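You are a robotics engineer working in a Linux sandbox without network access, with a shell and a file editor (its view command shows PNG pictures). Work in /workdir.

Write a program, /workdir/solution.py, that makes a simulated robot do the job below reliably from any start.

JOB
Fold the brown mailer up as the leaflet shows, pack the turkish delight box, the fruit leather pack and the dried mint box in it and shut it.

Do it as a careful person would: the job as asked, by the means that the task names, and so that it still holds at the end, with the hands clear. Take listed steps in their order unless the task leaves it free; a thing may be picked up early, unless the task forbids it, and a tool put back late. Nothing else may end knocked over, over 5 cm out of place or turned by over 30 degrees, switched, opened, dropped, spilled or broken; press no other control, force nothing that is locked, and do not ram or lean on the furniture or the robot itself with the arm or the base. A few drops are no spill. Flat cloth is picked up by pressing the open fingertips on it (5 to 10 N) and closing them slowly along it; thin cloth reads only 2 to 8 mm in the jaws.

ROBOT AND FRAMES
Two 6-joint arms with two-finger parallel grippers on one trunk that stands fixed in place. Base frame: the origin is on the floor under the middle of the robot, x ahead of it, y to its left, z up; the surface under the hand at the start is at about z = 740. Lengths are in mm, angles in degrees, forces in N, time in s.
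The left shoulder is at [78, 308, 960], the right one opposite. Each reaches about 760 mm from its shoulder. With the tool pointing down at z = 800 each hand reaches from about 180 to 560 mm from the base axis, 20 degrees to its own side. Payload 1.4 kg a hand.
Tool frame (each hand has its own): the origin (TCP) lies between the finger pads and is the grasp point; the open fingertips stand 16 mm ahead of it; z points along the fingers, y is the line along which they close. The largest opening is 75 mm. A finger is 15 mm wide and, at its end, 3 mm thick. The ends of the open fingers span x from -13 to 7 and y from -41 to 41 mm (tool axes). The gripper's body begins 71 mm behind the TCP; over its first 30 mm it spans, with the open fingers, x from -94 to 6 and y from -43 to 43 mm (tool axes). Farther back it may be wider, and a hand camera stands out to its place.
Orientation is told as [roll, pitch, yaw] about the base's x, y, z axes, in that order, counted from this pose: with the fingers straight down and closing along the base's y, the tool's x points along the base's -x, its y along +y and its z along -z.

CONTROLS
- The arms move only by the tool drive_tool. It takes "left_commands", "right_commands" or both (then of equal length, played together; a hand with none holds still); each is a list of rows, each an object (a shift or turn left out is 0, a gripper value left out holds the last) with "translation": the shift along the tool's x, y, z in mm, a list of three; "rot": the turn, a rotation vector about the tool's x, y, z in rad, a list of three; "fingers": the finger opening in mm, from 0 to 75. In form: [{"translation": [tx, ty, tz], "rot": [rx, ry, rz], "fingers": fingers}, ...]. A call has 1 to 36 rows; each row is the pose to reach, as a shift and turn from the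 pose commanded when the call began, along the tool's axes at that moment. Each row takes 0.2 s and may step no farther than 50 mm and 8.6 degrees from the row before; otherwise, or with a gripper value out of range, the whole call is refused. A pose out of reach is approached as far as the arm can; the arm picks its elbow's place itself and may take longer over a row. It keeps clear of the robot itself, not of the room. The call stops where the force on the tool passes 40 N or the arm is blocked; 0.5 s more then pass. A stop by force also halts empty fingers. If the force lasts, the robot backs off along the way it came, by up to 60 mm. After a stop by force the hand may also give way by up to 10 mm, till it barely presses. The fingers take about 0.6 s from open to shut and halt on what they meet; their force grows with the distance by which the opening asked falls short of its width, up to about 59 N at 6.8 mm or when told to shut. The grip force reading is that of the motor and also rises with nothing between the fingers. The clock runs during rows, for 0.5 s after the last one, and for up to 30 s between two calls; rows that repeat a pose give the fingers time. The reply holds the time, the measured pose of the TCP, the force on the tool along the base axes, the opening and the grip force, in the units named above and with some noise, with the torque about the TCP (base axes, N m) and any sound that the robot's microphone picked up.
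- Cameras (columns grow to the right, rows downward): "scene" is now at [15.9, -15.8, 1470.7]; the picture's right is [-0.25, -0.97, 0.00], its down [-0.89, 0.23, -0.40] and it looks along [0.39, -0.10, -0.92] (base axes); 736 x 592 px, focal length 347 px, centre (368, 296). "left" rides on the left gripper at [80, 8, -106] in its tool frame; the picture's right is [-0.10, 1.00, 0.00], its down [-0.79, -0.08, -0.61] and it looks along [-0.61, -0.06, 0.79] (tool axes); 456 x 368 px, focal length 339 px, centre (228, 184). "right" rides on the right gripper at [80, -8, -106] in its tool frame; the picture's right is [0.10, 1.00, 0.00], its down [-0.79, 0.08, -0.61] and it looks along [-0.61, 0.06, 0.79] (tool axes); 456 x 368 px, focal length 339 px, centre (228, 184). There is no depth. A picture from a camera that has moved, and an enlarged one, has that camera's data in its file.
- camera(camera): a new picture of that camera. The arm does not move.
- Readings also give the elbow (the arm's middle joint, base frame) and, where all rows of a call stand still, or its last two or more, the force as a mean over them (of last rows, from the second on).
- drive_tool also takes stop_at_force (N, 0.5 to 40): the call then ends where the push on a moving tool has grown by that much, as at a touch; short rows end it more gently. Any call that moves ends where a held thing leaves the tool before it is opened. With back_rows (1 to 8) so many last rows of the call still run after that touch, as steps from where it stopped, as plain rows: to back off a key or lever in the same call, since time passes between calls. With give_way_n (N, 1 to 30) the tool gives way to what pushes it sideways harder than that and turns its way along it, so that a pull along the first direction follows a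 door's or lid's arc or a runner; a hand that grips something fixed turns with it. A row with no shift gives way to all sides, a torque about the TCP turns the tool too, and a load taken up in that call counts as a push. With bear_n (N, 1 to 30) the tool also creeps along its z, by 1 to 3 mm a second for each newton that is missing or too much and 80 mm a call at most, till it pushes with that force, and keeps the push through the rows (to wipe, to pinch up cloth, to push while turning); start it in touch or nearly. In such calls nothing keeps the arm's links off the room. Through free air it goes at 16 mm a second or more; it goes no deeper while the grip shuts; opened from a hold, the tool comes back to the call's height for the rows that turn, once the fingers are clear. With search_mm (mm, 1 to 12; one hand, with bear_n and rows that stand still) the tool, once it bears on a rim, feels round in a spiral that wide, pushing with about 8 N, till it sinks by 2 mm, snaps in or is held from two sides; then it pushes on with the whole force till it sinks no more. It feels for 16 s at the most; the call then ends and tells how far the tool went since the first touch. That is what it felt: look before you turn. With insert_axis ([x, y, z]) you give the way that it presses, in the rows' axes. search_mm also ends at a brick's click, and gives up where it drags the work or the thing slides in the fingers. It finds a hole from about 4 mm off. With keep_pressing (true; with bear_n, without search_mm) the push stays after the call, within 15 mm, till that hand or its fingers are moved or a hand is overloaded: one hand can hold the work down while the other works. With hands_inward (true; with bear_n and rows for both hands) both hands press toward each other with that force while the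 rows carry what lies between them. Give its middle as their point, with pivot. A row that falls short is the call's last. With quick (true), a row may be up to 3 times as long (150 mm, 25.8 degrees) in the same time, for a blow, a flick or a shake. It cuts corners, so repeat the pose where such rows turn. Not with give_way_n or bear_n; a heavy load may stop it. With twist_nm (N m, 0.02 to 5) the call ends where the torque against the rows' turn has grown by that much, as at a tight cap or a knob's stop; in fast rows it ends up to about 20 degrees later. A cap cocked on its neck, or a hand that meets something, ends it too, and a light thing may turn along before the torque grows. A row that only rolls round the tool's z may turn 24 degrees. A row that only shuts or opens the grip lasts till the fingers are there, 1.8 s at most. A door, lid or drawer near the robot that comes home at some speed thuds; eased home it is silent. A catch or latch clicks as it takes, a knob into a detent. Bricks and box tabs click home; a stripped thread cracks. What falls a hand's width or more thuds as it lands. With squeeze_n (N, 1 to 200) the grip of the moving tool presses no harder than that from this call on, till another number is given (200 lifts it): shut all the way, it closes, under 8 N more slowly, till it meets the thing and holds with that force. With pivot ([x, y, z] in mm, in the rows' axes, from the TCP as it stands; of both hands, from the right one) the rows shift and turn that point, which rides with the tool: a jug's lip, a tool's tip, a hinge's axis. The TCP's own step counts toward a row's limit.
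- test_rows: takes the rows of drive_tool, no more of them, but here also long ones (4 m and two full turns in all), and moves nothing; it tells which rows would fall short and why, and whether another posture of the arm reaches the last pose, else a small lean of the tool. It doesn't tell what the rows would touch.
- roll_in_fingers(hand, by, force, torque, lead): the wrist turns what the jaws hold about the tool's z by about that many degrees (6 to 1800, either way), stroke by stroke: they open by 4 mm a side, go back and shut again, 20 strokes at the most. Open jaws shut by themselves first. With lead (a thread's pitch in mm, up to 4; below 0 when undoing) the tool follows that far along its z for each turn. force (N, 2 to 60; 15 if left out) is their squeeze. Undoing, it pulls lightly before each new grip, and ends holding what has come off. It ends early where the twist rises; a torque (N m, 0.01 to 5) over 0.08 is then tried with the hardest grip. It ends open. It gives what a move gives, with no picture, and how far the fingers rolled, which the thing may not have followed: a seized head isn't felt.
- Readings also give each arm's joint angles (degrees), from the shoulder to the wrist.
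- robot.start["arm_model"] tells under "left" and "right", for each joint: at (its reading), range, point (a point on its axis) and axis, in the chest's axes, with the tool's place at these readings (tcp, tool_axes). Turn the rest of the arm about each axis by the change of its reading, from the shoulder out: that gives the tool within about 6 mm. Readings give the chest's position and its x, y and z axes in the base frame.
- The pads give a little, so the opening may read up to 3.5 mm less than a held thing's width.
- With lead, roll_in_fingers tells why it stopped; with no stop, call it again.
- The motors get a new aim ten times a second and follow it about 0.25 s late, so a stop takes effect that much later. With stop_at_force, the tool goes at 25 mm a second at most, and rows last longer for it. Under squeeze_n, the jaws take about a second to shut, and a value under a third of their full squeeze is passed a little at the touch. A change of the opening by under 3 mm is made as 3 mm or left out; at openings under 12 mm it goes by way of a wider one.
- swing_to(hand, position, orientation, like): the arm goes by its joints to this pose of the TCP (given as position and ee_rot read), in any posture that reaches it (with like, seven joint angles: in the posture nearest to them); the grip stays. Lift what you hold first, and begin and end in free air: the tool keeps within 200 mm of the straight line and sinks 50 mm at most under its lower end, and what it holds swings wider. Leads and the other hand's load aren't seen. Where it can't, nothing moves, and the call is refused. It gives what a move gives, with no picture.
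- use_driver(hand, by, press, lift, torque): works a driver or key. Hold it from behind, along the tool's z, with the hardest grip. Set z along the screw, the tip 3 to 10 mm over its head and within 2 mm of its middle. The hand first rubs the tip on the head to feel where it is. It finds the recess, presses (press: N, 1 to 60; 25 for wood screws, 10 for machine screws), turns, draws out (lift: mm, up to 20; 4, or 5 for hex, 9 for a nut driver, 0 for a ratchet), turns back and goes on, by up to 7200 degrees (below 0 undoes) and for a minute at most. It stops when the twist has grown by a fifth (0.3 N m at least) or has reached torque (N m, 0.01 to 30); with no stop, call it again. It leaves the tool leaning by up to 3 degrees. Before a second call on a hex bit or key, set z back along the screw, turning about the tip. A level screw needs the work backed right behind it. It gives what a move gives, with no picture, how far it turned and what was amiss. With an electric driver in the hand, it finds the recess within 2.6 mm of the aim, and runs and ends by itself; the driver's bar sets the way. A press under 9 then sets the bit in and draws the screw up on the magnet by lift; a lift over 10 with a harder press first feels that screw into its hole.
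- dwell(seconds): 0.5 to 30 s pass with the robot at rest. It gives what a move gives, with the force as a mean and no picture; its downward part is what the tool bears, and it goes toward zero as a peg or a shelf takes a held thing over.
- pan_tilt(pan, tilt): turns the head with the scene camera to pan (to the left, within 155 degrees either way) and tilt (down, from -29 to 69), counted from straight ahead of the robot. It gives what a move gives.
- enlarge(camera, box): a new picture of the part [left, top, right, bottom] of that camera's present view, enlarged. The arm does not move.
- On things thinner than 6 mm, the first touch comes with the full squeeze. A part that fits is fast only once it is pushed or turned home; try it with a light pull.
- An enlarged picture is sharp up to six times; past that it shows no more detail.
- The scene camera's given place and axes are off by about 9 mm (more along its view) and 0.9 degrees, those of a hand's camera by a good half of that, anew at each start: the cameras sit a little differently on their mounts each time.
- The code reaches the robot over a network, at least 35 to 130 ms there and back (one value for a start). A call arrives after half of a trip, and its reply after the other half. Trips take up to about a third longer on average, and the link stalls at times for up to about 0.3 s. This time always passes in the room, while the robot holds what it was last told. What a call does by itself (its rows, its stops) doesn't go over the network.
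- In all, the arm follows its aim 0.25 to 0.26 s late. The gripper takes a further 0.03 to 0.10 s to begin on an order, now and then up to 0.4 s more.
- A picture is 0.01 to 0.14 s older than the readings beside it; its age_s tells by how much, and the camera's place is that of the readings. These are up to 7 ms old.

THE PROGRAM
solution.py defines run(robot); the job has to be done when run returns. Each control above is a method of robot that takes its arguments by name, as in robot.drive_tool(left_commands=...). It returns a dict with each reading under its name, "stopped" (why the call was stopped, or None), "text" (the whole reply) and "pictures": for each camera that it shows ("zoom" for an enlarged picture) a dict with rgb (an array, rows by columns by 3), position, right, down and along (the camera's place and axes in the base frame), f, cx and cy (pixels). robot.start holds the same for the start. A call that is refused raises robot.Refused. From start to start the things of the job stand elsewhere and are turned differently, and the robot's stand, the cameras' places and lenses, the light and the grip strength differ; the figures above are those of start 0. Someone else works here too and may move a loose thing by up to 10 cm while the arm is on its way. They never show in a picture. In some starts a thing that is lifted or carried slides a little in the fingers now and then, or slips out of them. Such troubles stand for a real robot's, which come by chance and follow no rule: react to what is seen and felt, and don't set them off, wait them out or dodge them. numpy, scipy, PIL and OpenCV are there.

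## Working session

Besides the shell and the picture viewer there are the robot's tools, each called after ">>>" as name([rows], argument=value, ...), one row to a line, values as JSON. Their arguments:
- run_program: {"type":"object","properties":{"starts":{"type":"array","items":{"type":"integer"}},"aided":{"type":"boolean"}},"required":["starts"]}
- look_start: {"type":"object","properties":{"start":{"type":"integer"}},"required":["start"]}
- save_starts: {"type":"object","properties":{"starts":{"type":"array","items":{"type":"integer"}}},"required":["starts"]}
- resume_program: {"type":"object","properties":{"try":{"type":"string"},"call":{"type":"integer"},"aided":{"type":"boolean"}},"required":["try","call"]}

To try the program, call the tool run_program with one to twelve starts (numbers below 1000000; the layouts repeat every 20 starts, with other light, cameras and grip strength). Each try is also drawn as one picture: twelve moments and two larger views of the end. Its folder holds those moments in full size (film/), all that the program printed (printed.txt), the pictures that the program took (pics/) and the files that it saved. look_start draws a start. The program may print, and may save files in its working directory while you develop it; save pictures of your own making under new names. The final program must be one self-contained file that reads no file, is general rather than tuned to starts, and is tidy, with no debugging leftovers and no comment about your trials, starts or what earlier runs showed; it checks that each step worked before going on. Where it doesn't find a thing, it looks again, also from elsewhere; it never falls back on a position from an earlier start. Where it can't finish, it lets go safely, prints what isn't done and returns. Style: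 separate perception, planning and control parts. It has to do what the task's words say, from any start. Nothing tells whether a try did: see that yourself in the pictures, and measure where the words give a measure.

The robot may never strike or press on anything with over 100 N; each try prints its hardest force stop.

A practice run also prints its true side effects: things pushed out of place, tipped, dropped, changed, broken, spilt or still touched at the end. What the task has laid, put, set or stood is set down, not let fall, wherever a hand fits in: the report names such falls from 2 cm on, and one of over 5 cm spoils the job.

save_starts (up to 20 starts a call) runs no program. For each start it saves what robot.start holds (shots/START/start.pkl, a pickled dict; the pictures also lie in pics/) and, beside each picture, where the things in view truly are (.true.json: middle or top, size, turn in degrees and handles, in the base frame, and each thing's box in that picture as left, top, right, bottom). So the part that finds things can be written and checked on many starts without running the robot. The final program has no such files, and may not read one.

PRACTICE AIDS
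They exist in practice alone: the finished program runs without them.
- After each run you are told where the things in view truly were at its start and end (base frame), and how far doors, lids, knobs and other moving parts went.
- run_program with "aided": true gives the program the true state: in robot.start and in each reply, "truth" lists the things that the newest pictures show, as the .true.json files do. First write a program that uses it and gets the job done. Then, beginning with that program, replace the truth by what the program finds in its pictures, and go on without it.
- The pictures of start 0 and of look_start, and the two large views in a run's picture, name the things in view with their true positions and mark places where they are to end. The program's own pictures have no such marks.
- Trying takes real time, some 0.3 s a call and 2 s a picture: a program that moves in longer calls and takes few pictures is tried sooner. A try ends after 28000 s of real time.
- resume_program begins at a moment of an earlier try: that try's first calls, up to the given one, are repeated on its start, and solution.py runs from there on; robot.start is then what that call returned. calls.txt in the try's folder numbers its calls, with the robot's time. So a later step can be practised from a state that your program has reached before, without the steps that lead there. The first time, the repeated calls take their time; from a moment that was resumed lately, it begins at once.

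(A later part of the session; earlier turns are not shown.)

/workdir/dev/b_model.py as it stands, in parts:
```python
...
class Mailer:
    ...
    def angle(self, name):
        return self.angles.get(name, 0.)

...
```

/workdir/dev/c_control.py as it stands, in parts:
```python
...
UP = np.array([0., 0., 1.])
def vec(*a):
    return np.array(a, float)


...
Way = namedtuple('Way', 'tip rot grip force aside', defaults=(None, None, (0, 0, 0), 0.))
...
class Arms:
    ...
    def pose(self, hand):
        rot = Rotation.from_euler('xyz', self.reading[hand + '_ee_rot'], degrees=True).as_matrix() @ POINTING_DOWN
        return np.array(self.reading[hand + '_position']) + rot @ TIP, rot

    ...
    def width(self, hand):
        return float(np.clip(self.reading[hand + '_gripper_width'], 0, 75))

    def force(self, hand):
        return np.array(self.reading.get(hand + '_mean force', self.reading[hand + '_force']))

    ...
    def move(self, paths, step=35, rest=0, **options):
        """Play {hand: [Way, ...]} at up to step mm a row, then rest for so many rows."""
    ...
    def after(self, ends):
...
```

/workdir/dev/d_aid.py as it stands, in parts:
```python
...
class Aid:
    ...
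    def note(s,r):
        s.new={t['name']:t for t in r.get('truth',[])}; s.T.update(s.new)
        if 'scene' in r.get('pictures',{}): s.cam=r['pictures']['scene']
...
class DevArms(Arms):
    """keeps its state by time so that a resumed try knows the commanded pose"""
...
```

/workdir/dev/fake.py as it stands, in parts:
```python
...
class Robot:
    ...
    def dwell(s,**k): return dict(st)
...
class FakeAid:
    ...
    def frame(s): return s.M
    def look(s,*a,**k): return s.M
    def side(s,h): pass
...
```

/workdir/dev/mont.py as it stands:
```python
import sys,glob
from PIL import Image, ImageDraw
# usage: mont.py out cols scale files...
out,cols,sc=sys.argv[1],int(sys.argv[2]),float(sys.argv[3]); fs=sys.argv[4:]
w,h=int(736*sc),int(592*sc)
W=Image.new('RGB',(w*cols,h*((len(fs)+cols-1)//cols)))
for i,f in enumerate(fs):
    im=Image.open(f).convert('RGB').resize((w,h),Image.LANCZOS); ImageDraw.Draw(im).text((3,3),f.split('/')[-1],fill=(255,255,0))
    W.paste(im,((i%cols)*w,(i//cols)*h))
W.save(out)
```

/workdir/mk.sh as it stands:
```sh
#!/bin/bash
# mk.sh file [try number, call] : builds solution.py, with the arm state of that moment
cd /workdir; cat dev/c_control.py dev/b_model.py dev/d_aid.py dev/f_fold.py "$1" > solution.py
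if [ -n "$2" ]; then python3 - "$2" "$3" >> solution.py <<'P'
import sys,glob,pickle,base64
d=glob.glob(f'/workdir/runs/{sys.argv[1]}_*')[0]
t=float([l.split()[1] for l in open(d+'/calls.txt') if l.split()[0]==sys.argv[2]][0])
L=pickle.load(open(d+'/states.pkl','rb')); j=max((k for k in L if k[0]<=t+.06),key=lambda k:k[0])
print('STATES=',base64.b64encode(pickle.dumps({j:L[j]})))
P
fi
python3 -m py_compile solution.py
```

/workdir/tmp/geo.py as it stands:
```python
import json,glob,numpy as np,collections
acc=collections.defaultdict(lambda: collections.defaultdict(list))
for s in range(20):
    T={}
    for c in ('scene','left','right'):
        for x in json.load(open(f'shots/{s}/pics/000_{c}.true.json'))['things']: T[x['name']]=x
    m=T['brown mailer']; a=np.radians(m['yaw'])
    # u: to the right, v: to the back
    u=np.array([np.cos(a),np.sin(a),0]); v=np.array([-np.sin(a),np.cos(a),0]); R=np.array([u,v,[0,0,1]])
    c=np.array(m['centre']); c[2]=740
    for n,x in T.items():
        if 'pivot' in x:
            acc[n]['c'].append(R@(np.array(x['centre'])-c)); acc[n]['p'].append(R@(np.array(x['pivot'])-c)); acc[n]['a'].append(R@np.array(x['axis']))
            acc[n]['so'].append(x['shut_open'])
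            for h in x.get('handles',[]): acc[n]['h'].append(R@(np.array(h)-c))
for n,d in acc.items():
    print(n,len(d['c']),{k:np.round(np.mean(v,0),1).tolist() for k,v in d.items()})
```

```bash
cd /workdir; cat dev/f_fold.py
```

```text
def lean(M,hand,side=0,back=0,camera='out'):
    """tool leaning to its own side and toward the robot by so many degrees"""
    s=SIDE[hand]; z=vec(-s*np.tan(np.radians(side)),np.tan(np.radians(back)),-1)
    return M.tool(z,(s,0,0) if camera=='out' else (0,-1,0))
def hold(A,M,hand,u,v,rot,force=14):
    A.move({hand:[M.way((u,v,130),rot,0),M.way((u,v,15))]})
    A.move({hand:[M.way((u,v,3)),M.way((u,v,3),force=(0,0,-force))]},step=10)
def padway(M,rot,grip,out):
    """ways for the end of the finger that lies toward out"""
    y=M.R.T@rot[:,1]; off=y*np.sign(y@out)*grip/2
    return (lambda p,force=(0,0,0): M.way(np.array(p)-off,rot,grip,force)),off
def lift_edge(A,M,h,hinge,out,length,rot,deg=44,push=5,across=1.3,grip=40):
    hinge=vec(*hinge,0); out=vec(*out,0); P=hinge+out*(length+10); W,off=padway(M,rot,grip,out)
    A.move({h:[W(P+20*UP)]})
    A.move({h:[W(P+2*UP),W(P+2*UP,-2*UP)]},step=6)
    z=(M.inv(A.tip(h))+off)[2]; E=hinge+out*(length-2)+z*UP
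    A.move({h:[W(E,-2*UP-out*2.5),W(E,-2.5*UP-out*push)]},step=6)
    at=M.inv(A.tip(h))+off; print('  edge z',z.round(1),at,'off',((at-hinge)@out-length).round(1))
    hinge=hinge+out*((at-hinge)@out-length)+at[2]*UP
    e=lambda a: cos(a)*out+sin(a)*UP; n=lambda a: cos(a)*UP-sin(a)*out
    A.move({h:[W(hinge+length*e(a),-push*e(a)+n(a)*across*min(1,a/12)) for a in np.arange(0,deg+1,4)]},step=10)
    return lambda: A.move({h:[W(hinge+length*e(deg)),W(hinge+length*e(deg)+15*out+10*UP)]},step=15)
def drag(A,D,M,G,force=7):
    pts={'left':(-125,0),'right':(125,0)}
    A.move({h:[M.way((*pts[h],130),lean(M,h,10,0,'front'),0),M.way((*pts[h],15))] for h in HANDS})
    A.move({h:[M.way((*pts[h],3)),M.way((*pts[h],3),force=(0,0,-force))] for h in HANDS},step=10)
    y0=np.degrees(np.arctan2(M.R[1,0],M.R[0,0])); y1=np.degrees(np.arctan2(G.R[1,0],G.R[0,0]))
    Fs=[Frame(*(M.o+(G.o-M.o)*t)[:2],y0+(y1-y0)*t) for t in np.linspace(0,1,6)[1:]]
    def f(h):
        d=unit(G.P(*pts[h],0)-M.P(*pts[h],0)); return d*force*.4-force*UP
    A.move({h:[Way(F.P(*pts[h],3),lean(F,h,10,0,'front'),0,f(h)) for F in Fs] for h in HANDS},step=15)
    A.move({h:[G.way((*pts[h],3)),G.way((*pts[h],130))] for h in HANDS},step=20)
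    return D.look('dragged',half=200)
def pincer(A,M,h,edge,out,rot,deg=45,squeeze=10,press=25,D=None):
    """rot: upright orientation, closing along out"""
    edge=vec(*edge,0); out=vec(*out,0); axis=M.R@np.cross(out,UP); sg=np.sign((M.R.T@rot[:,1])@out)
    def W(p,which,a,grip,force=(0,0,0),share=1,half=37.5):
        R=turn(axis,a)@rot
        return M.way(np.array(p)-which*sg*half*(M.R.T@R[:,1]),R,grip,force,share*which*sg*half)
    P=edge+6*out
    A.move({h:[W(P+60*UP,1,-8,75),W(P+15*UP,1,-8,75)]})
    A.move({h:[W(P+2*UP,1,-8,75),W(P+2*UP,1,-8,75,-2*UP)]},step=6)
    at=lambda which: M.inv(A.tip(h)+which*sg*A.width(h)/2*A.pose(h)[1][:,1])
    z=at(1)[2]; P=edge-6*out+z*UP
    A.move({h:[W(P,1,-8,75,-2*UP-3*out)]},step=6); P=at(1); print('  pad at',P-edge,z.round(1))
    Q=P-75*out+3*UP
    A.move({h:[W(P,1,-2,75,-4*UP),W(Q,-1,-2,75,-press*UP,0)]},step=12); print('  tips',at(1),at(-1),M.R.T@A.push(h))
    if D: D.look('pressed',hands=[])
    A.move({h:[W(Q,-1,-2,55,-press*UP,0)]},rest=4,squeeze_n=squeeze); print('  width',A.width(h))
    path=[W(Q,-1,-2,55,-press*UP,1,36)]
    for a in np.arange(2,deg+1,4):
        path.append(W(Q,-1,a,55,-press*UP,1,36))
        if D:
            A.move({h:path},step=10); path=[]; D.look(a,hands=[]); print('  tips',at(1),at(-1),A.width(h),A.reading[h+'_gripper_force']); a<20 and A.robot.enlarge(camera=h,box=[100,100,380,324])
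    if path: A.move({h:path},step=10)
    A.move({h:[W(Q,-1,deg,75),W(Q+40*UP,-1,deg,75),W(Q+100*UP,-1,0,75)]},step=20,squeeze_n=200)
def swing(A,M,h,H,out,rot,until,holder=None,down=28,squeeze=4,limit=20,stride=9,D=None):
    H=vec(*H); out=vec(*out,0); along=np.cross(UP,out); e=lambda a: cos(a)*out+sin(a)*UP; n=lambda a: cos(a)*UP-sin(a)*out
    for k in range(40):
        p=M.inv(A.tip(h))-H; a=np.degrees(np.arctan2(p@UP,p@out)); a+=360*(a<-90); r=np.hypot(p@UP,p@out)
        f=M.R.T@A.push(h); t=np.clip(f@n(a),0,limit)
        if D and k%2==0: D.look(f'a={a:.0f} r={r:.0f} t={f@n(a):.1f} c={-f@e(a):.1f}',hands=[])
        if a>until-2 or t>=limit: break
        b=min(a+stride,until); F=(t+.4)*n(b)-(squeeze+.15*t)*e(b)
        paths={h:[M.way(H+r*e(b),rot(b),0,F)]}
        if holder: paths[holder]=[A.goal[holder]._replace(force=M.R@(-(F@out)*out-down*UP))]
        A.move(paths,step=25)
    return a,r
Grasp=namedtuple('Grasp','hand panel point slant flip')
def grasp_pose(M,g):
    R,_=M.place(g.panel); z=turn(UP,g.slant)@-PANELS[g.panel].out
    return M.on(g.panel,vec(*g.point,0)),R@tool_axes(z,g.flip*np.cross(UP,z))
def scoop(A,M,g,tau,depth,D=None,gap=46,clear=8,angles=None):
    """pinch a panel whose edge stands a little off the table, bending it to tau"""
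    h=g.hand; out=M.axes@PANELS[g.panel].out; N=M.bent(angles or {g.panel:tau}); tip,rot=grasp_pose(N,g); z=rot[:,2]
    e=cos(tau)*out+sin(tau)*UP; n=cos(tau)*UP-sin(tau)*out
    E=M.on(g.panel,vec(*g.point,0)+depth*PANELS[g.panel].out); T=E-depth*e-(1.5+clear)*n
    W=lambda p,grip,f=(0,0,0): Way(p+n*grip/2,rot,grip,vec(*f))
    short=max(0,(743-T[2])/e[2]); T=T+short*e
    A.move({h:[W(T-80*z,gap),W(T-28*z,gap)]}); miss=A.goal[h].tip-A.tip(h); print('  miss',miss,'short',short)
    A.move({h:[W(T-14*z+miss,gap),W(T+miss,gap,2*z*(short>0))]},step=7)
    if D: D.look('scoop',hands=[h]); D.side(h)
    T=T+miss+(clear+4)*n; tip=tip+short*e
    A.move({h:[W(T,gap-2*clear-8),W(T+(tip-T)*.1,10),W(T+(tip-T)*.3,0),W(tip,0,-4*UP)]},step=8,rest=2)
    return N,g._replace(point=vec(*g.point)+short*PANELS[g.panel].out[:2])
def let_go(A,g,M,rest,gap=30):
    """ease the panel back to about where it stays, open, and draw off"""
    N=M.bent(rest if isinstance(rest,dict) else {g.panel:rest}); carry(A,g,between(M,N,4),2); release(A,g.hand,gap)
def release(A,h,gap=30,off=None):
    tip,rot=A.pose(h); A.move({h:[Way(tip,rot,0),Way(tip,rot,gap),Way(tip,rot,gap),Way(tip+55*(-rot[:,2] if off is None else off),rot,gap)]},step=15,squeeze_n=200)
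def carry(A,g,states,down=5,step=20):
    A.move({g.hand:[Way(*grasp_pose(M,g),0,-down*UP) for M in states]},step=step)
def between(M,N,n=8):
    return [Mailer(M.origin+(N.origin-M.origin)*t,M.yaw+(N.yaw-M.yaw)*t,{k:M.angle(k)+(N.angle(k)-M.angle(k))*t for k in PANELS}) for t in np.arange(1,n+1)/n]
def held(A,h):
    if not .8<A.width(h)<5: raise Failure(f'{h} holds nothing {A.width(h)}')
def grab(A,M,g,gap=34,down=3):
    h=g.hand; tip,rot=grasp_pose(M,g); z=-M.place(g.panel)[0]@PANELS[g.panel].out if 'wall' in g.panel else rot[:,2]
    A.move({h:[Way(tip-75*z,rot,gap),Way(tip-45*z,rot,gap)]},squeeze_n=200); miss=A.goal[h].tip-A.tip(h)
    A.move({h:[Way(tip+miss,rot,gap),Way(tip+miss,rot,0),Way(tip+miss,rot,0,-down*UP)]},step=15,rest=1); held(A,h)
def away(A,h,M,z=150):
    s=SIDE[h]; p=M.inv(A.goal[h].tip); A.move({h:[Way(M.at(p[0],p[1],max(p[2],z))),Way(vec(330,-s*300,930),M.tool((0,0,-1),(0,-1,0)))]})
def raised(M,z): return Mailer(M.origin+z*UP,M.yaw,M.angles)
def both(A,gs,states,downs,step=20):
    A.move({g.hand:[Way(*grasp_pose(M,g),0,-d*UP) for M in states] for g,d in zip(gs,downs)},step=step)
def overfold(A,M,g,to,force,squeeze,hold=5,D=None):
    """the tool keeps its lean and the panel pivots in a light grip"""
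    h=g.hand; rot=A.goal[h].rot; a0=M.angle(g.panel); W=lambda a,f: Way(grasp_pose(M.bent({g.panel:a}),g)[0],rot,0,-f*UP)
    A.move({h:[W(a0,force[0])]},step=10); A.move({h:[A.goal[h]]},rest=2,squeeze_n=squeeze)
    A.move({h:[W(a,f) for a,f in zip(np.linspace(a0,to,5),np.linspace(*force,5))]},step=8)
    A.robot.dwell(seconds=hold)
    if D: D.look('over',hands=[h])
    A.move({h:[W((a0+to)/2,force[0]*.6),W(a0,4)]},step=10)
def chain(h,t1,t2): return {h+' outer wall':t1,h+' wall top':t2,h+' inner wall':t2}
def park(A,h,M):
    s=SIDE[h]; tip,rot=A.goal[h][:2]; p=M.inv(tip)
    A.move({h:[Way(M.at(p[0],p[1],max(p[2],150)),rot),Way(vec(330,-s*290,910),tool_axes((0,0,-1),(-1,0,0)))]})
def anchor(A,M,h,u,slant):
    s=SIDE[h]; g=Grasp(h,'front wall',(s*u,-100),s*slant,-s); grab(A,M,g,down=8); return g
def front_ear(A,D,M,h,to=143):
    s=SIDE[h]; n=h+' front ear'; g=Grasp(h,n,(s*122,-97),-s*80,s); N=M.bent({n:8,'front wall':88})
    grab(A,N,g); N2=N.bent({n:to}); carry(A,g,between(N,N2,10),1); A.robot.dwell(seconds=6); D.look(n,hands=[h])
    let_go(A,g,N2,85,24)
def back_ear(A,D,M,an,h,to=120):
    s=SIDE[h]; n=h+' back ear'; g=Grasp(h,n,(s*120,85),-s*17,s)
    carry(A,an,[raised(M,58)],-1)
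    N,g=scoop(A,raised(M,34),g,55,22,gap=64,clear=14)
    N=raised(N,-34); both(A,[an,g],[N],[5,3])
    N2=N.bent({n:to}); carry(A,g,between(N,N2,6),4); A.robot.dwell(seconds=6); D.look(n,hands=[h])
    let_go(A,g,N2,72,24)
def side_wall(A,D,M,an,h,t1=86,t2=60):
    s=SIDE[h]; g=Grasp(h,h+' inner wall',(s*205,0),-s*15,s)
    carry(A,an,[raised(M,58)],-1)
    N,g=scoop(A,raised(M,50),g,55,22,gap=64,clear=14,angles=chain(h,5,25))
    N=raised(N,-50); both(A,[an,g],[N],[5,3]); release(A,an.hand); park(A,an.hand,M); D.look('side',hands=[h])
    for a,b in ((5,t2),(t1,(120-t1)/2)):
        N2=N.bent(chain(h,a,b)); carry(A,g,between(N,N2,6),3); N=N2; A.robot.dwell(seconds=4); D.look((a,b),hands=[h])
    let_go(A,g,N,chain(h,.63*(t1-12),.6*(t2-12)),24)
def upright(M,h,out=0,back=0):
    s=SIDE[h]; return M.tool(cos(back)*vec(-s*sin(out),0,-cos(out))+vec(0,sin(back),0),(0,-1,0))
def press_flat(A,D,M,h,u0,v,high,inner,low,side,down,hold=5):
    s=SIDE[h]; R=upright(M,h); W=lambda u,z,f=(0,0,0): M.way((s*(u0+u),v,z),R,0,f)
    A.move({h:[W(55,120),W(55,high)]})
    A.move({h:[W(25,high),W(0,high,(-s*side,0,0)),W(-inner,high,(-s*side*.9,0,-down*.5))]},step=15); D.look('in',hands=[h])
    A.move({h:[W(-inner,low,(-s*side*.3,0,-down))]},step=8); A.robot.dwell(seconds=hold); D.look('flat',hands=[h])
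    A.move({h:[W(-inner,high,(-s*side*.5,0,0)),W(-inner+15,high+15),W(15,80),W(15,130)]},step=20)
def outer_wall(A,D,M,an,h,v=-25):
    s=SIDE[h]; R=upright(M,h,40); W=lambda u,z,f=(0,0,0),R=R: M.way((s*u,v,z),R,0,f)
    carry(A,an,[raised(M,58)],-1)
    A.move({h:[W(270,130),W(230,22),W(160,20)]}); D.look('under',hands=[h])
    e=lambda a: vec(s*cos(a),0,sin(a)); n=lambda a: vec(-s*sin(a),0,cos(a)); H=vec(s*93.4,v,1.5)
    f=lambda a: .2*np.radians(.365*a+7.6)/.055*n(a)
    A.move({h:[W(145,22,f(30))],an.hand:[Way(*grasp_pose(M,an),0,-8*UP)]},step=12); D.look('down',hands=[h])
    S=np.arange(40,93,7.5)
    A.move({h:[M.way(H+52*e(a)-4.5*n(a),upright(M,h,40-(a-40)*.4),0,f(a)) for a in S],an.hand:[Way(*grasp_pose(M,an),0,-8*UP-M.axes@f(a)*vec(.5,.5,0)) for a in S]},step=15)
    A.robot.dwell(seconds=5); D.look('up',hands=[h])
    A.move({h:[M.way(H+52*e(55)-4.5*n(55),R,0),W(175,45),W(230,120)],an.hand:[Way(*grasp_pose(M,an),0,-8*UP)]},step=20)
def pin(A,M,h,u,v,R,force=6):
    z=M.axes.T@R[:,2]; P=vec(u,v,3)
    A.move({h:[M.way(P-130*z,R,0),M.way(P-20*z)]}); A.move({h:[M.way(P),M.way(P,force=(0,0,-force))]},step=10)
    return lambda: A.move({h:[M.way(P),M.way(P-130*z)]})
def back_wall(A,D,M,to=86):
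    n='left back ear'; g=Grasp('left',n,(-122,92),-9,-1)
    unpin=pin(A,M,'right',25,0,upright(M,'right',12,12))
    grab(A,M,g); N=M.bent({n:90}); carry(A,g,[N],3); N2=N.bent({'back wall':68}); carry(A,g,between(N,N2,6),4); A.robot.dwell(seconds=5); D.look('back 1',hands=['left'])
    let_go(A,g,N2,{'back wall':35,n:M.angle(n)},30); M=D.look('free',hands=[])
    g=Grasp('left',n,(-122,92),-45,-1); grab(A,M.bent({n:max(80,M.angle(n))}),g); unpin(); A.move({'right':[M.way((200,-30,190),upright(M,'right',30,28))]})
    N=M.bent({n:90}); carry(A,g,[N],3); N2=N.bent({'back wall':to}); carry(A,g,between(N,N2,6),6)
    return g,N2
def straddle(M,h,t1,r,tilt,grip,force=(0,0,0),back=28,v=0,off=0):
    """outer fingertip on the outer wall, r from its foot, the tool tilted outward from the wall"""
    s=SIDE[h]; e=lambda a: vec(s*cos(a),0,sin(a)); n=lambda a: vec(-s*sin(a),0,cos(a)); a=t1-tilt
    return M.way(vec(s*93.4,v,1.5)+r*e(t1)-(1.5+off)*n(t1)+grip/2*n(a),M.tool(-cos(back)*e(a)+vec(0,sin(back),0),(0,-1,0)),grip,force)
def roll_over(A,D,M,h):
    s=SIDE[h]; t=M.angle(h+' outer wall'); n=lambda a: vec(-s*sin(a),0,cos(a)); W=lambda *a,**k: straddle(M,h,*a,**k)
    P=W(t,50,25,54,off=8); z=M.axes@vec(s*cos(t-10),0,sin(t-10))
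    A.move({h:[P._replace(tip=P.tip+90*z+30*UP),P._replace(tip=P.tip+45*z)]}); D.look('near',hands=[h])
    A.move({h:[P,W(t,50,25,50)]},step=12); D.look('on',hands=[h]); D.side(h)
    A.move({h:[W(a,50,25,50,2*(a-t)/40*n(a)) for a in np.linspace(t,90,6)]},step=12); D.look('up',hands=[h]); D.side(h)
    A.move({h:[W(90,42,12,45,2*n(90)),W(90,34,4,34,2*n(90))]},step=8); D.look('down',hands=[h]); D.side(h)
    A.move({h:[W(90,30,0,22,n(90)),W(90,30,0,16)]},step=8,rest=1); D.look('ten',hands=[h]); D.side(h)
    A.move({h:[W(90,30,0,0,off=-5)]},step=8,rest=3); D.look('shut',hands=[h]); D.side(h)
```

```bash
cd /workdir; cat dev/x.py; cat z.sh; ls runs | tail -20; cat runs/052*/printed.txt; ls runs/052*/ runs/052*/pics; cat dev/geo.py | head -80
```

```text
def run(robot):
    A=DevArms(robot); D=Aid(robot,A); M=D.frame(); h='right'; s=1; PALM=vec(6,0,-87)
    def L(t): D.look(t,hands=[h]); print('   palm',M.inv(A.tip(h)+A.pose(h)[1]@PALM),A.force(h),A.reading['right_gripper_force'])
    tip,rot=A.goal[h][:2]; y=M.axes[:,0]
    for g,f in ((0,20),(0,30)):
        try: A.move({h:[Way(tip+y*3,rot,g,-f*UP,PALM)]},step=10,rest=3); robot.dwell(seconds=1)
        except Failure: pass
        L((g,f))
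    D.side(h)
    tip,rot=A.pose(h); A.move({h:[Way(tip,rot,0),Way(tip+5*UP,rot,30)]},step=15); D.look('open',hands=[h]); D.side(h)
#!/bin/bash
# z.sh [run number] [cols] [scale] [sed selection]
d=$(ls -d runs/${1:-}* | tail -1)
python3 dev/mont.py tmp/a.png ${2:-3} ${3:-0.6} $(ls $d/pics/*zoom.png | sed -n "${4:-p}")
033_start7
034_start7
035_start7
036_start7
037_start7
038_start7
039_start7
040_start7
041_start7
042_start7
043_start7
044_start7
045_start7
046_start7
047_start7
048_start7
049_start7
050_start7
051_start7
052_start7
state 476.8 479.5 0.2
[(0, 20)] B=85 lbe=86 lfe=82 liw=48 llw=1 lwt=3 rfe=90 riw=111 row=90 rwt=69 | [354.0, 6.0, 742.0] -82.0 0 | r:[90.3 25.3 22.1] e[ 0.9 -0.8  0.3] w8.4 F[ -0.9   1.4 -23.5]
   palm [ 88.2 -45.3  73.1] [-2.1 -0.4 21.9] 54.9
[(0, 30)] B=85 lbe=86 lfe=82 liw=48 llw=1 lwt=3 rfe=90 riw=111 row=90 rwt=69 | [354.0, 6.0, 742.0] -82.0 0 | r:[92.  21.8 16.5] e[ 2.6 -4.3 -5.2] w8.4 F[ -0.3  -0.3 -31.1]
   palm [ 89.5 -48.   68.5] [ 0.   1.8 26.6] 55.1
[open] B=84 lbe=86 lfe=82 liw=48 llw=1 lwt=3 rfe=89 riw=106 row=89 rwt=57 | [354.0, 5.0, 741.0] -82.0 0 | r:[85.  27.6 27.1] e[-6.   5.7  5.6] w30.0 F[ 1.2 -1.9  1.8]
runs/052_start7/:
calls.txt
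film
film.png
pics
printed.txt
solution.py
states.pkl

runs/052_start7/pics:
334_zoom.json
334_zoom.png
337_scene.json
337_scene.png
338_zoom.json
338_zoom.png
341_zoom.json
341_zoom.png
342_zoom.json
342_zoom.png
344_zoom.json
344_zoom.png
345_zoom.json
345_zoom.png
"""offline feasibility: joint margins and clearances of a tool pose against table, plate and the mailer's panels"""
exec(open('/workdir/dev/shape.py').read()); exec(open('/workdir/dev/b_model.py').read())
import cv2
np.set_printoptions(precision=1, suppress=True, linewidth=200)
def _fill(p,d=5):
    o=p.outline[:,:2]; lo,hi=o.min(0),o.max(0); G=np.stack(np.meshgrid(np.arange(lo[0],hi[0],d),np.arange(lo[1],hi[1],d)),-1).reshape(-1,2)
    G=[g for g in G if cv2.pointPolygonTest(o.astype(np.float32),(float(g[0]),float(g[1])),False)>0]
    for a,b in zip(o,np.roll(o,-1,0)): G+=list(np.linspace(a,b,int(np.linalg.norm(b-a)/3)+2))
    return np.c_[np.array(G),np.zeros(len(G))]
FILL={n:_fill(p) for n,p in PANELS.items()}
def check(hand,tip,rot,grip=0,M=None,skip=(),P=None):
    m=joint_margin(hand,tip,rot)
    if m<=-90: return dict(joint=m,table=-99,plate=-99,card=-99,what='')
    P=parts(hand,tip,rot,grip); Q=np.vstack([v for k,v in P.items() if k!='fore']); B=np.vstack([v for k,v in P.items() if k!='fing'])
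    out=dict(joint=m,table=B[:,2].min()-740,plate=np.hypot(np.maximum(Q[:,0]-150,0),np.maximum(abs(Q[:,2]-885)-15,0)).min(),card=99,what='')
    if M is not None:
        t=cKDTree(Q); tb=cKDTree(B)
        for n in PANELS:
            d=(tb if n in skip else t).query(M.on(n,FILL[n]),distance_upper_bound=out['card']+2)[0].min()-1.5
            if d<out['card']: out['card'],out['what']=d,n
    return out
def worst(L):
    o={k:round(min(c[k] for c in L)) for k in ('joint','table','plate','card')}; o['what']=min(L,key=lambda c:c['card'])['what']; return o
def pinch_pose(M,name,point,slant,flip):
    """tool in the panel's plane, pointing at the hinge, turned by slant about the panel's normal"""
    R,_=M.place(name); z=turn(UP,slant)@-PANELS[name].out
    return M.on(name,vec(*point,0)),R@tool_axes(z,flip*np.cross(UP,z))
import warnings; warnings.simplefilter('ignore')
def scan(hand,name,point,slant,flip,M0,A,other=None,extra=lambda a:{}):
    s=''
    for a in A:
        M=M0.bent({name:a,**extra(a)}); tip,rot=pinch_pose(M,name,point,slant,flip); s+=flag(hand,tip,rot,0,M,(name,),other)
    return s
def flag(hand,tip,rot,grip,M,skip=(),other=None):
    q=inverse(hand,tip,rot)
    if q is None or np.isnan(q).any(): return 'R'
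    m=np.minimum(q-JOINT_RANGE[:,0],JOINT_RANGE[:,1]-q)
    if m.min()<=5: return str(m.argmin()+1)
    r=check(hand,tip,rot,grip,M,skip); c='t' if r['table']<=12 else 'p' if r['plate']<=20 else 'c' if r['card']<=4 else '#'
    if c=='#' and other is not None:
        g=gap(parts(hand,tip,rot,grip),other)
        if g[0]-(20 if 'fore' in g or 'j4' in g else 0)<25: c='a'
    return c
```

View /workdir/start0/pics/000_scene.png

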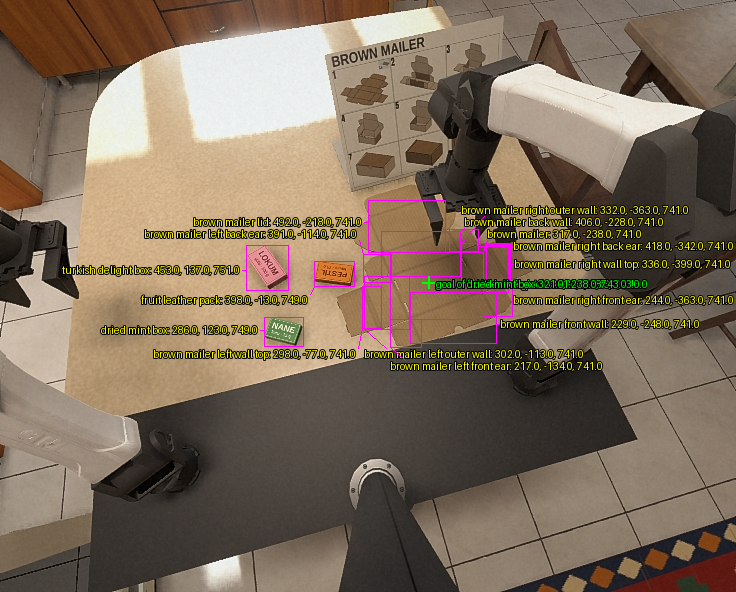

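```bash
cd /workdir; ./z.sh 052 3 0.7; cat runs/051*/printed.txt; cat runs/051*/solution.py | sed -n '/^def run/,/^STATES/p' | cut -c1-250 | head -30
```

```text
state 471.1 471.2 0.3
[(0, 20)] B=85 lbe=87 lfe=82 liw=48 llw=1 lwt=3 rfe=90 riw=121 row=90 rwt=59 | [354.0, 6.0, 742.0] -83.0 0 | r:[87.8 26.7 22.9] e[-1.6 -0.9  1.2] w8.4 F[ -1.1   3.1 -24.6]
   palm [ 88.4 -43.6  74.4] [-3.  -1.7 24.6] 40.5
[(16, 20)] B=85 lbe=86 lfe=82 liw=48 llw=1 lwt=3 rfe=89 riw=99 row=89 rwt=74 | [354.0, 5.0, 741.0] -82.0 0 | r:[85.3 26.1 22.5] e[-0.1 -0.1  0.8] w16.5 F[ -1.    1.4 -24. ]
   palm [ 85.7 -43.5  73.2] [-3.8 -2.1 25.4] 0.8
[(16, 26)] B=85 lbe=86 lfe=82 liw=48 llw=1 lwt=3 rfe=89 riw=98 row=89 rwt=74 | [354.0, 5.0, 741.0] -82.0 0 | r:[88.1 22.  17.3] e[ 2.7 -4.2 -4.4] w16.7 F[ -0.8   0.8 -28.1]
   palm [ 88.  -46.5  69.4] [-1.7 -1.2 27. ] 2.6
[(16, 31)] B=85 lbe=86 lfe=82 liw=48 llw=1 lwt=3 rfe=89 riw=98 row=89 rwt=74 | [354.0, 5.0, 741.0] -82.0 0 | r:[88.1 20.8 15.6] e[ 2.7 -5.4 -6.1] w16.7 F[ -0.5   0.7 -32.2]
   palm [ 87.8 -47.2  68.3] [-1.3 -1.6 31.2] 2.5
[(16, 35)] B=85 lbe=86 lfe=82 liw=48 llw=1 lwt=3 rfe=89 riw=98 row=89 rwt=74 | [354.0, 5.0, 741.0] -82.0 0 | r:[88.1 20.2 14.8] e[ 2.7 -6.  -7. ] w16.7 F[ -0.3   0.4 -35.8]
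   palm [ 87.8 -47.8  67.6] [-1.2 -0.9 33.2] 2.9
[(12, 35)] B=84 lbe=86 lfe=82 liw=48 llw=1 lwt=3 rfe=90 riw=103 row=90 rwt=72 | [354.0, 5.0, 741.0] -82.0 0 | r:[89.6 20.7 14.9] e[ 2.2 -5.5 -6.8] w13.5 F[  0.5  -0.9 -33.6]
   palm [ 90.3 -47.2  67.8] [-1.   2.1 36.2] 14.9
def run(robot):
    A=DevArms(robot); D=Aid(robot,A); M=D.frame(); h='right'; s=1; PALM=vec(6,0,-87)
    def L(t): D.look(t,hands=[h]); print('   palm',M.inv(A.tip(h)+A.pose(h)[1]@PALM),A.force(h),A.reading['right_gripper_force'])
    tip,rot=A.goal[h][:2]; tip=A.tip(h); y=M.axes[:,0]
    for g,f in ((0,20),(16,20),(16,26),(16,31),(16,35),(12,35)):
        try: A.move({h:[Way(tip-2*UP-y*max(0,g-9)/2,rot,g,-f*UP,PALM)]},step=10,rest=3); robot.dwell(seconds=2)
        except Failure: pass
        L((g,f))
    D.side(h)
STATES= b'gASVRAUAAAAAAAB9lEdAfXGZmZmZmkdAdqZmZmZmZkdAV6AAAAAAAEdAiKMzMzMzM4eUR0B3vmZmZmZmR8BUOZmZmZmaR0CILmZmZmZmh5SHlCh9lCiMBGxlZnSUjBZudW1weS5fY29yZS5tdWx0aWFycmF5lIwMX3JlY29uc3RydWN0lJOUjAVudW1weZSMB25kYXJyYXmUk5RLAIWUQwFilIeUUpQoSwFLA4WUaAmMBWR0
```

View /workdir/tmp/a.png

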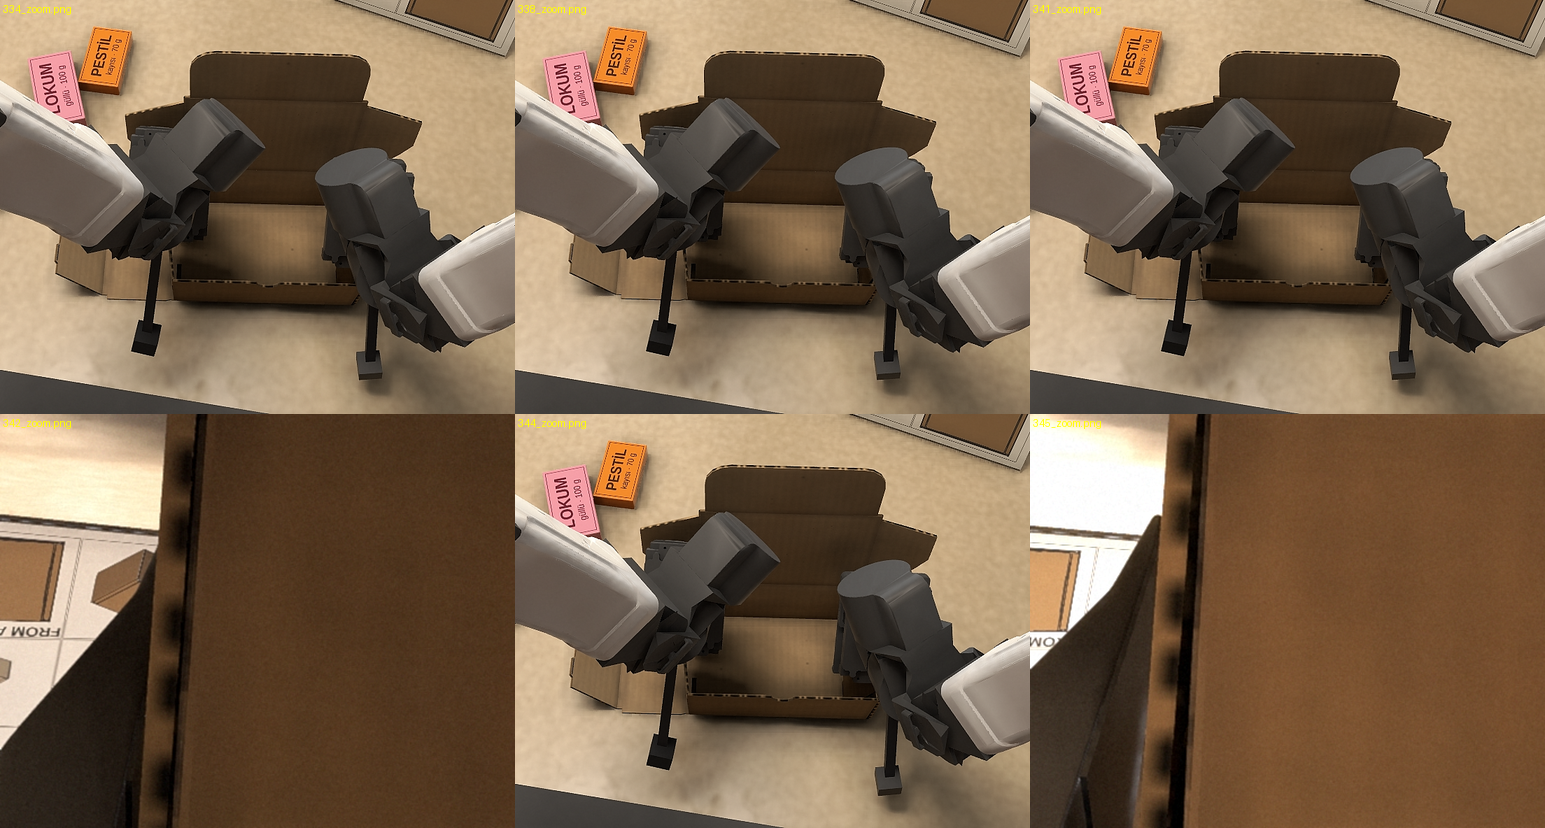

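```bash
cd /workdir; tail -22 runs/052*/calls.txt | cut -c1-150; cat > dev/x.py <<'E'
def run(robot):
    A=DevArms(robot); D=Aid(robot,A); M=D.frame(); h='right'; s=1; PALM=vec(6,0,-87)
    def L(t): D.look(t,hands=[h]); print('   palm',M.inv(A.tip(h)+A.pose(h)[1]@PALM),A.force(h),A.reading['right_gripper_force'])
    tip,rot=A.goal[h][:2]; y=M.axes[:,0]
    for g,f,sq,du in ((0,22,200,3),(0,22,5,3),(0,30,2,3),(0,34,1,3),(0,34,12,3),(0,34,1,3)):
        try: A.move({h:[Way(tip+y*du,rot,g,-f*UP,PALM)]},step=10,rest=3,squeeze_n=sq); robot.dwell(seconds=2)
        except Failure: pass
        L((g,f,sq))
    tip,rot=A.pose(h); A.move({h:[Way(tip,rot,0),Way(tip+5*UP,rot,30)]},step=15,squeeze_n=200); D.look('open',hands=[h]); D.side(h)
E
./mk.sh dev/x.py 051 280
```

```text
270 468.2 s drive_tool
271 468.3 s enlarge
272 471.1 s drive_tool
273 471.2 s enlarge
274 472.6 s drive_tool
275 475.2 s dwell
276 475.3 s camera
277 475.4 s enlarge
278 476.8 s drive_tool
279 479.4 s dwell
280 479.5 s enlarge
281 480.9 s drive_tool
282 482.5 s dwell
283 482.6 s camera
284 482.7 s enlarge
285 484.8 s drive_tool
286 486.3 s dwell
287 486.4 s enlarge
288 486.6 s enlarge
289 489.9 s drive_tool
290 490.0 s enlarge
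291 490.1 s enlarge
```

>>> resume_program(try="051_start7", call=280, aided=true)

```text
start 7: the program ran to its end; ended at 509 s after 22 calls; force stops 0; side effects: parcel left back ear is still touched; parcel right roll is still touched; picture: runs/053_start7/film.png
truly, at the start (base frame, mm): brown mailer middle [322.0, -32.0, 741.0], turned -76.0 degrees; turkish delight box middle [512.0, 265.0, 751.0], turned 23.0 degrees; brown mailer inside top [326.0, -31.0, 743.0], turned -76.0 degrees; fruit leather pack middle [563.0, 176.0, 749.0], turned 8.0 degrees; dried mint box middle [366.0, 329.0, 749.0], turned 113.0 degrees; brown mailer right outer wall middle [352.0, -155.0, 741.0], turned to -0.0 degrees (shut 90.0, open 0.0); brown mailer front wall middle [236.0, -53.0, 741.0], turned to 0.0 degrees (shut 90.0, open 0.0); brown mailer back wall middle [409.0, -11.0, 741.0], turned to -0.0 degrees (shut 90.0, open 0.0); brown mailer right front ear middle [265.0, -165.0, 741.0], turned to -0.0 degrees (shut 90.0, open 0.0); brown mailer right back ear middle [435.0, -123.0, 741.0], turned to 0.0 degrees (shut 90.0, open 0.0); brown mailer right wall top middle [361.0, -189.0, 741.0], turned to 0.0 degrees (shut 90.0, open 0.0); brown mailer right inner wall middle [369.0, -224.0, 741.0], turned to 0.0 degrees (shut 90.0, open 0.0); brown mailer left outer wall middle [293.0, 90.0, 741.0], turned to -0.0 degrees (shut 90.0, open 0.0); brown mailer left inner wall middle [276.0, 159.0, 741.0], turned to 0.0 degrees (shut 90.0, open 0.0); brown mailer left front ear middle [210.0, 59.0, 741.0], turned to -0.0 degrees (shut 90.0, open 0.0); brown mailer left back ear middle [380.0, 100.0, 741.0], turned to 0.0 degrees (shut 90.0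, open 0.0)
truly, at the end (base frame, mm): brown mailer middle [355.0, 5.0, 742.0], turned -82.0 degrees; turkish delight box middle [511.0, 266.0, 751.0], turned 23.0 degrees; brown mailer inside top [359.0, 6.0, 743.0], turned -82.0 degrees; fruit leather pack middle [568.0, 221.0, 749.0], turned 1.0 degrees; dried mint box middle [366.0, 329.0, 749.0], turned 113.0 degrees; brown mailer right outer wall middle [367.0, -88.0, 774.0], turned to 89.6 degrees (shut 90.0, open 0.0); brown mailer right inner wall middle [366.0, -81.0, 776.0], turned to 100.0 degrees (shut 90.0, open 0.0); brown mailer left back ear middle [376.0, 101.0, 775.0], turned to 86.1 degrees (shut 90.0, open 0.0); brown mailer right wall top middle [367.0, -84.0, 807.0], turned to 79.2 degrees (shut 90.0, open 0.0); brown mailer right front ear middle [335.0, -89.0, 774.0], turned to 89.5 degrees (shut 90.0, open 0.0); brown mailer left front ear middle [309.0, 93.0, 774.0], turned to 82.3 degrees (shut 90.0, open 0.0); brown mailer left outer wall middle [338.0, 130.0, 742.0], turned to 0.2 degrees (shut 90.0, open 0.0); brown mailer left wall top middle [333.0, 165.0, 742.0], turned to 3.1 degrees (shut 90.0, open 0.0); brown mailer left lid wing middle [407.0, 119.0, 861.0], turned to 1.3 degrees (shut 90.0, open 0.0); brown mailer left inner wall middle [329.0, 188.0, 767.0], turned to 48.2 degrees (shut 90.0, open 0.0); brown mailer back wall middle [414.0, 13.0, 774.0], turned to 84.6 degrees (shut 90.0, open 0.0)
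truly, parts that move: brown mailer right outer wall turns from 90 (shut) to 0 (open) degrees: -0 at the start, -0 to 90 on the way, 89.6 at the end; brown mailer front wall turns from 90 (shut) to 0 (open) degrees: 0 at the start, 0 to 0 on the way, 0 at the end; brown mailer back wall turns from 90 (shut) to 0 (open) degrees: -0 at the start, -0 to 84.6 on the way, 84.6 at the end; brown mailer right front ear turns from 90 (shut) to 0 (open) degrees: -0 at the start, -0 to 89.6 on the way, 89.5 at the end; brown mailer right back ear turns from 90 (shut) to 0 (open) degrees: 0 at the start, 0 to 0 on the way, 0 at the end; brown mailer right wall top turns from 90 (shut) to 0 (open) degrees: 0 at the start, 0 to 80.1 on the way, 79.2 at the end; brown mailer right inner wall turns from 90 (shut) to 0 (open) degrees: 0 at the start, 0 to 111.1 on the way, 100 at the end; brown mailer left outer wall turns from 90 (shut) to 0 (open) degrees: -0 at the start, -0 to 0.2 on the way, 0.2 at the end
state 476.8 479.5 0.2
[(0, 22, 200)] B=85 lbe=86 lfe=82 liw=48 llw=1 lwt=3 rfe=90 riw=111 row=90 rwt=69 | [354.0, 6.0, 742.0] -82.0 0 | r:[90.8 24.3 21.2] e[ 1.4 -1.8 -0.5] w8.4 F[ -0.6   1.1 -24.7]
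   palm [ 88.4 -46.1  72.5] [-2.1 -0.  23.3] 54.9
[(0, 22, 5)] B=85 lbe=86 lfe=82 liw=48 llw=1 lwt=3 rfe=90 riw=111 row=90 rwt=69 | [354.0, 6.0, 742.0] -82.0 0 | r:[90.8 24.3 21.2] e[ 1.4 -1.8 -0.5] w8.9 F[ -0.3   0.6 -23.8]
   palm [ 88.3 -46.2  72.4] [-0.5  2.4 21.8] 8.9
[(0, 30, 2)] B=85 lbe=86 lfe=82 liw=48 llw=1 lwt=3 rfe=90 riw=109 row=90 rwt=71 | [354.0, 6.0, 742.0] -82.0 0 | r:[92.  21.8 16.8] e[ 2.6 -4.3 -4.9] w9.2 F[  0.   -0.6 -30. ]
   palm [ 89.2 -48.   68.8] [ 0.   3.  24.6] 6.2
[(0, 34, 1)] B=85 lbe=86 lfe=82 liw=48 llw=1 lwt=3 rfe=90 riw=106 row=90 rwt=74 | [354.0, 6.0, 742.0] -82.0 0 | r:[92.1 21.  15.6] e[ 2.7 -5.  -6.1] w9.2 F[  0.2  -1.  -33.7]
   palm [ 89.6 -48.7  67.7] [-0.9  3.1 29.5] 5.4
[(0, 34, 12)] B=85 lbe=86 lfe=82 liw=48 llw=1 lwt=3 rfe=90 riw=104 row=90 rwt=76 | [354.0, 6.0, 742.0] -82.0 0 | r:[92.3 21.  15.4] e[ 2.8 -5.  -6.3] w9.2 F[  0.4  -1.4 -33. ]
   palm [ 89.6 -48.7  67.5] [-0.2  2.4 27.7] 11.1
[(0, 34, 1)] B=84 lbe=86 lfe=82 liw=48 llw=1 lwt=3 rfe=90 riw=100 row=90 rwt=80 | [354.0, 6.0, 742.0] -82.0 0 | r:[92.5 21.  15.1] e[ 3.  -5.1 -6.6] w9.2 F[  0.4  -1.6 -32.9]
   palm [ 89.8 -48.7  67.2] [ 0.1  3.  27.8] 6.0
   >> ['heard: click, click']
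[open] B=85 lbe=86 lfe=82 liw=48 llw=1 lwt=3 rfe=90 riw=100 row=90 rwt=79 | [355.0, 5.0, 742.0] -82.0 0 | r:[89.5 23.5 24.1] e[-1.9  3.3  4. ] w29.7 F[0.  0.2 0. ]
```

```bash
cd /workdir
cat > dev/x.py <<'E'
def run(robot):
    A=DevArms(robot); D=Aid(robot,A); M=D.frame(); h='right'; s=1; PALM=vec(6,0,-87)
    def L(t):
        D.note(robot.enlarge(camera='scene',box=[300,200,500,360])); M=D.frame()
        print(t,[round(M.angle('right '+k),1) for k in ('outer wall','wall top','inner wall')],A.width(h),A.reading['right_gripper_force'],A.force(h),'palm',M.inv(A.tip(h)+A.pose(h)[1]@PALM),round(A.reading['time_s'],1))
    def dwell(t):
        A.reading=robot.dwell(seconds=t); A.after({})
    tip,rot=A.goal[h][:2]; y=M.axes[:,0]; L('start')
    try: A.move({h:[Way(tip-4*UP,rot,0,-34*UP,PALM)]},step=20,rest=1,squeeze_n=1)
    except Failure: pass
    for k in range(10): L(k); dwell(1.5)
    tip,rot=A.pose(h); A.move({h:[Way(tip,rot,0),Way(tip+5*UP,rot,30)]},step=15); D.look('open',hands=[h])
E
./mk.sh dev/x.py 049 273
```

```text
(no output)
```

>>> resume_program(try="049_start7", call=273, aided=true)

```text
start 7: the program ran to its end; ended at 498 s after 25 calls; force stops 0; side effects: parcel left back ear is still touched; parcel right inner is still touched; parcel right roll is still touched; picture: runs/054_start7/film.png
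truly, at the start (base frame, mm): brown mailer middle [322.0, -32.0, 741.0], turned -76.0 degrees; turkish delight box middle [512.0, 265.0, 751.0], turned 23.0 degrees; brown mailer inside top [326.0, -31.0, 743.0], turned -76.0 degrees; fruit leather pack middle [563.0, 176.0, 749.0], turned 8.0 degrees; dried mint box middle [366.0, 329.0, 749.0], turned 113.0 degrees; brown mailer right outer wall middle [352.0, -155.0, 741.0], turned to -0.0 degrees (shut 90.0, open 0.0); brown mailer front wall middle [236.0, -53.0, 741.0], turned to 0.0 degrees (shut 90.0, open 0.0); brown mailer back wall middle [409.0, -11.0, 741.0], turned to -0.0 degrees (shut 90.0, open 0.0); brown mailer right front ear middle [265.0, -165.0, 741.0], turned to -0.0 degrees (shut 90.0, open 0.0); brown mailer right back ear middle [435.0, -123.0, 741.0], turned to 0.0 degrees (shut 90.0, open 0.0); brown mailer right wall top middle [361.0, -189.0, 741.0], turned to 0.0 degrees (shut 90.0, open 0.0); brown mailer right inner wall middle [369.0, -224.0, 741.0], turned to 0.0 degrees (shut 90.0, open 0.0); brown mailer left outer wall middle [293.0, 90.0, 741.0], turned to -0.0 degrees (shut 90.0, open 0.0); brown mailer left inner wall middle [276.0, 159.0, 741.0], turned to 0.0 degrees (shut 90.0, open 0.0); brown mailer left front ear middle [210.0, 59.0, 741.0], turned to -0.0 degrees (shut 90.0, open 0.0); brown mailer left back ear middle [380.0, 100.0, 741.0], turned to 0.0 degrees (shut 90.0, open 0.0)
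truly, at the end (base frame, mm): brown mailer middle [354.0, 4.0, 741.0], turned -82.0 degrees; turkish delight box middle [511.0, 266.0, 751.0], turned 23.0 degrees; brown mailer inside top [358.0, 5.0, 743.0], turned -82.0 degrees; fruit leather pack middle [568.0, 221.0, 749.0], turned 1.0 degrees; dried mint box middle [366.0, 329.0, 749.0], turned 113.0 degrees; brown mailer right inner wall middle [365.0, -74.0, 781.0], turned to 112.8 degrees (shut 90.0, open 0.0); brown mailer right outer wall middle [367.0, -89.0, 774.0], turned to 89.1 degrees (shut 90.0, open 0.0); brown mailer left back ear middle [376.0, 100.0, 775.0], turned to 86.0 degrees (shut 90.0, open 0.0); brown mailer right wall top middle [367.0, -87.0, 809.0], turned to 48.1 degrees (shut 90.0, open 0.0); brown mailer right front ear middle [334.0, -90.0, 774.0], turned to 89.4 degrees (shut 90.0, open 0.0); brown mailer left front ear middle [308.0, 92.0, 774.0], turned to 82.4 degrees (shut 90.0, open 0.0); brown mailer left outer wall middle [337.0, 129.0, 742.0], turned to 0.2 degrees (shut 90.0, open 0.0); brown mailer left wall top middle [333.0, 164.0, 742.0], turned to 3.1 degrees (shut 90.0, open 0.0); brown mailer left lid wing middle [407.0, 118.0, 861.0], turned to 1.3 degrees (shut 90.0, open 0.0); brown mailer back wall middle [414.0, 12.0, 774.0], turned to 84.5 degrees (shut 90.0, open 0.0); brown mailer left inner wall middle [329.0, 187.0, 767.0], turned to 48.2 degrees (shut 90.0, open 0.0)
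truly, parts that move: brown mailer right outer wall turns from 90 (shut) to 0 (open) degrees: -0 at the start, -0 to 90.4 on the way, 89.1 at the end; brown mailer front wall turns from 90 (shut) to 0 (open) degrees: 0 at the start, 0 to 0 on the way, 0 at the end; brown mailer back wall turns from 90 (shut) to 0 (open) degrees: -0 at the start, -0 to 84.7 on the way, 84.5 at the end; brown mailer right front ear turns from 90 (shut) to 0 (open) degrees: -0 at the start, -0 to 89.9 on the way, 89.4 at the end; brown mailer right back ear turns from 90 (shut) to 0 (open) degrees: 0 at the start, 0 to 0 on the way, 0 at the end; brown mailer right wall top turns from 90 (shut) to 0 (open) degrees: 0 at the start, 0 to 60.4 on the way, 48.1 at the end; brown mailer right inner wall turns from 90 (shut) to 0 (open) degrees: 0 at the start, 0 to 121.7 on the way, 112.8 at the end; brown mailer left outer wall turns from 90 (shut) to 0 (open) degrees: -0 at the start, -0 to 0.2 on the way, 0.2 at the end
state 471.1 471.2 0.3
start [90.4, 57.8, 121.7] 8.4 40.6 [-0.9  1.3 13.3] palm [ 90.1 -42.5  75.6] 471.2
0 [90.4, 58.7, 120.8] 8.4 40.2 [-2.9  0.9 33.4] palm [ 92.6 -47.3  69.2] 472.9
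1 [90.4, 58.9, 120.6] 8.4 40.0 [-3.   1.1 33.4] palm [ 91.7 -48.9  69.1] 475.1
2 [90.4, 59.2, 120.4] 8.4 40.9 [-2.6  1.1 33.6] palm [ 91.8 -48.9  69.1] 477.4
3 [90.4, 59.4, 120.2] 8.4 40.4 [-2.5  1.1 34.1] palm [ 91.9 -48.8  69.1] 479.6
4 [90.4, 59.5, 120.0] 8.4 41.1 [-2.4  1.1 34.2] palm [ 91.9 -48.8  69.1] 481.8
5 [90.4, 59.7, 119.9] 8.4 40.5 [-2.3  1.1 34.3] palm [ 91.9 -48.7  69.1] 484.0
6 [90.4, 59.8, 119.8] 8.4 40.7 [-2.3  0.8 34.2] palm [ 91.9 -48.7  69.1] 486.2
7 [90.4, 60.0, 119.6] 8.4 39.9 [-2.1  0.9 34. ] palm [ 91.9 -48.6  69.1] 488.4
8 [90.4, 60.1, 119.5] 8.4 40.8 [-2.2  0.9 34.2] palm [ 91.9 -48.6  69.1] 490.7
9 [90.4, 60.2, 119.4] 8.4 40.3 [-2.1  0.8 34.3] palm [ 92.  -48.5  69.1] 492.9
[open] B=84 lbe=86 lfe=82 liw=48 llw=1 lwt=3 rfe=89 riw=113 row=89 rwt=48 | [354.0, 4.0, 741.0] -82.0 0 | r:[82.8 26.1 26.9] e[-7.9  5.   5.8] w30.5 F[ 1.  -0.2  0.3]
```

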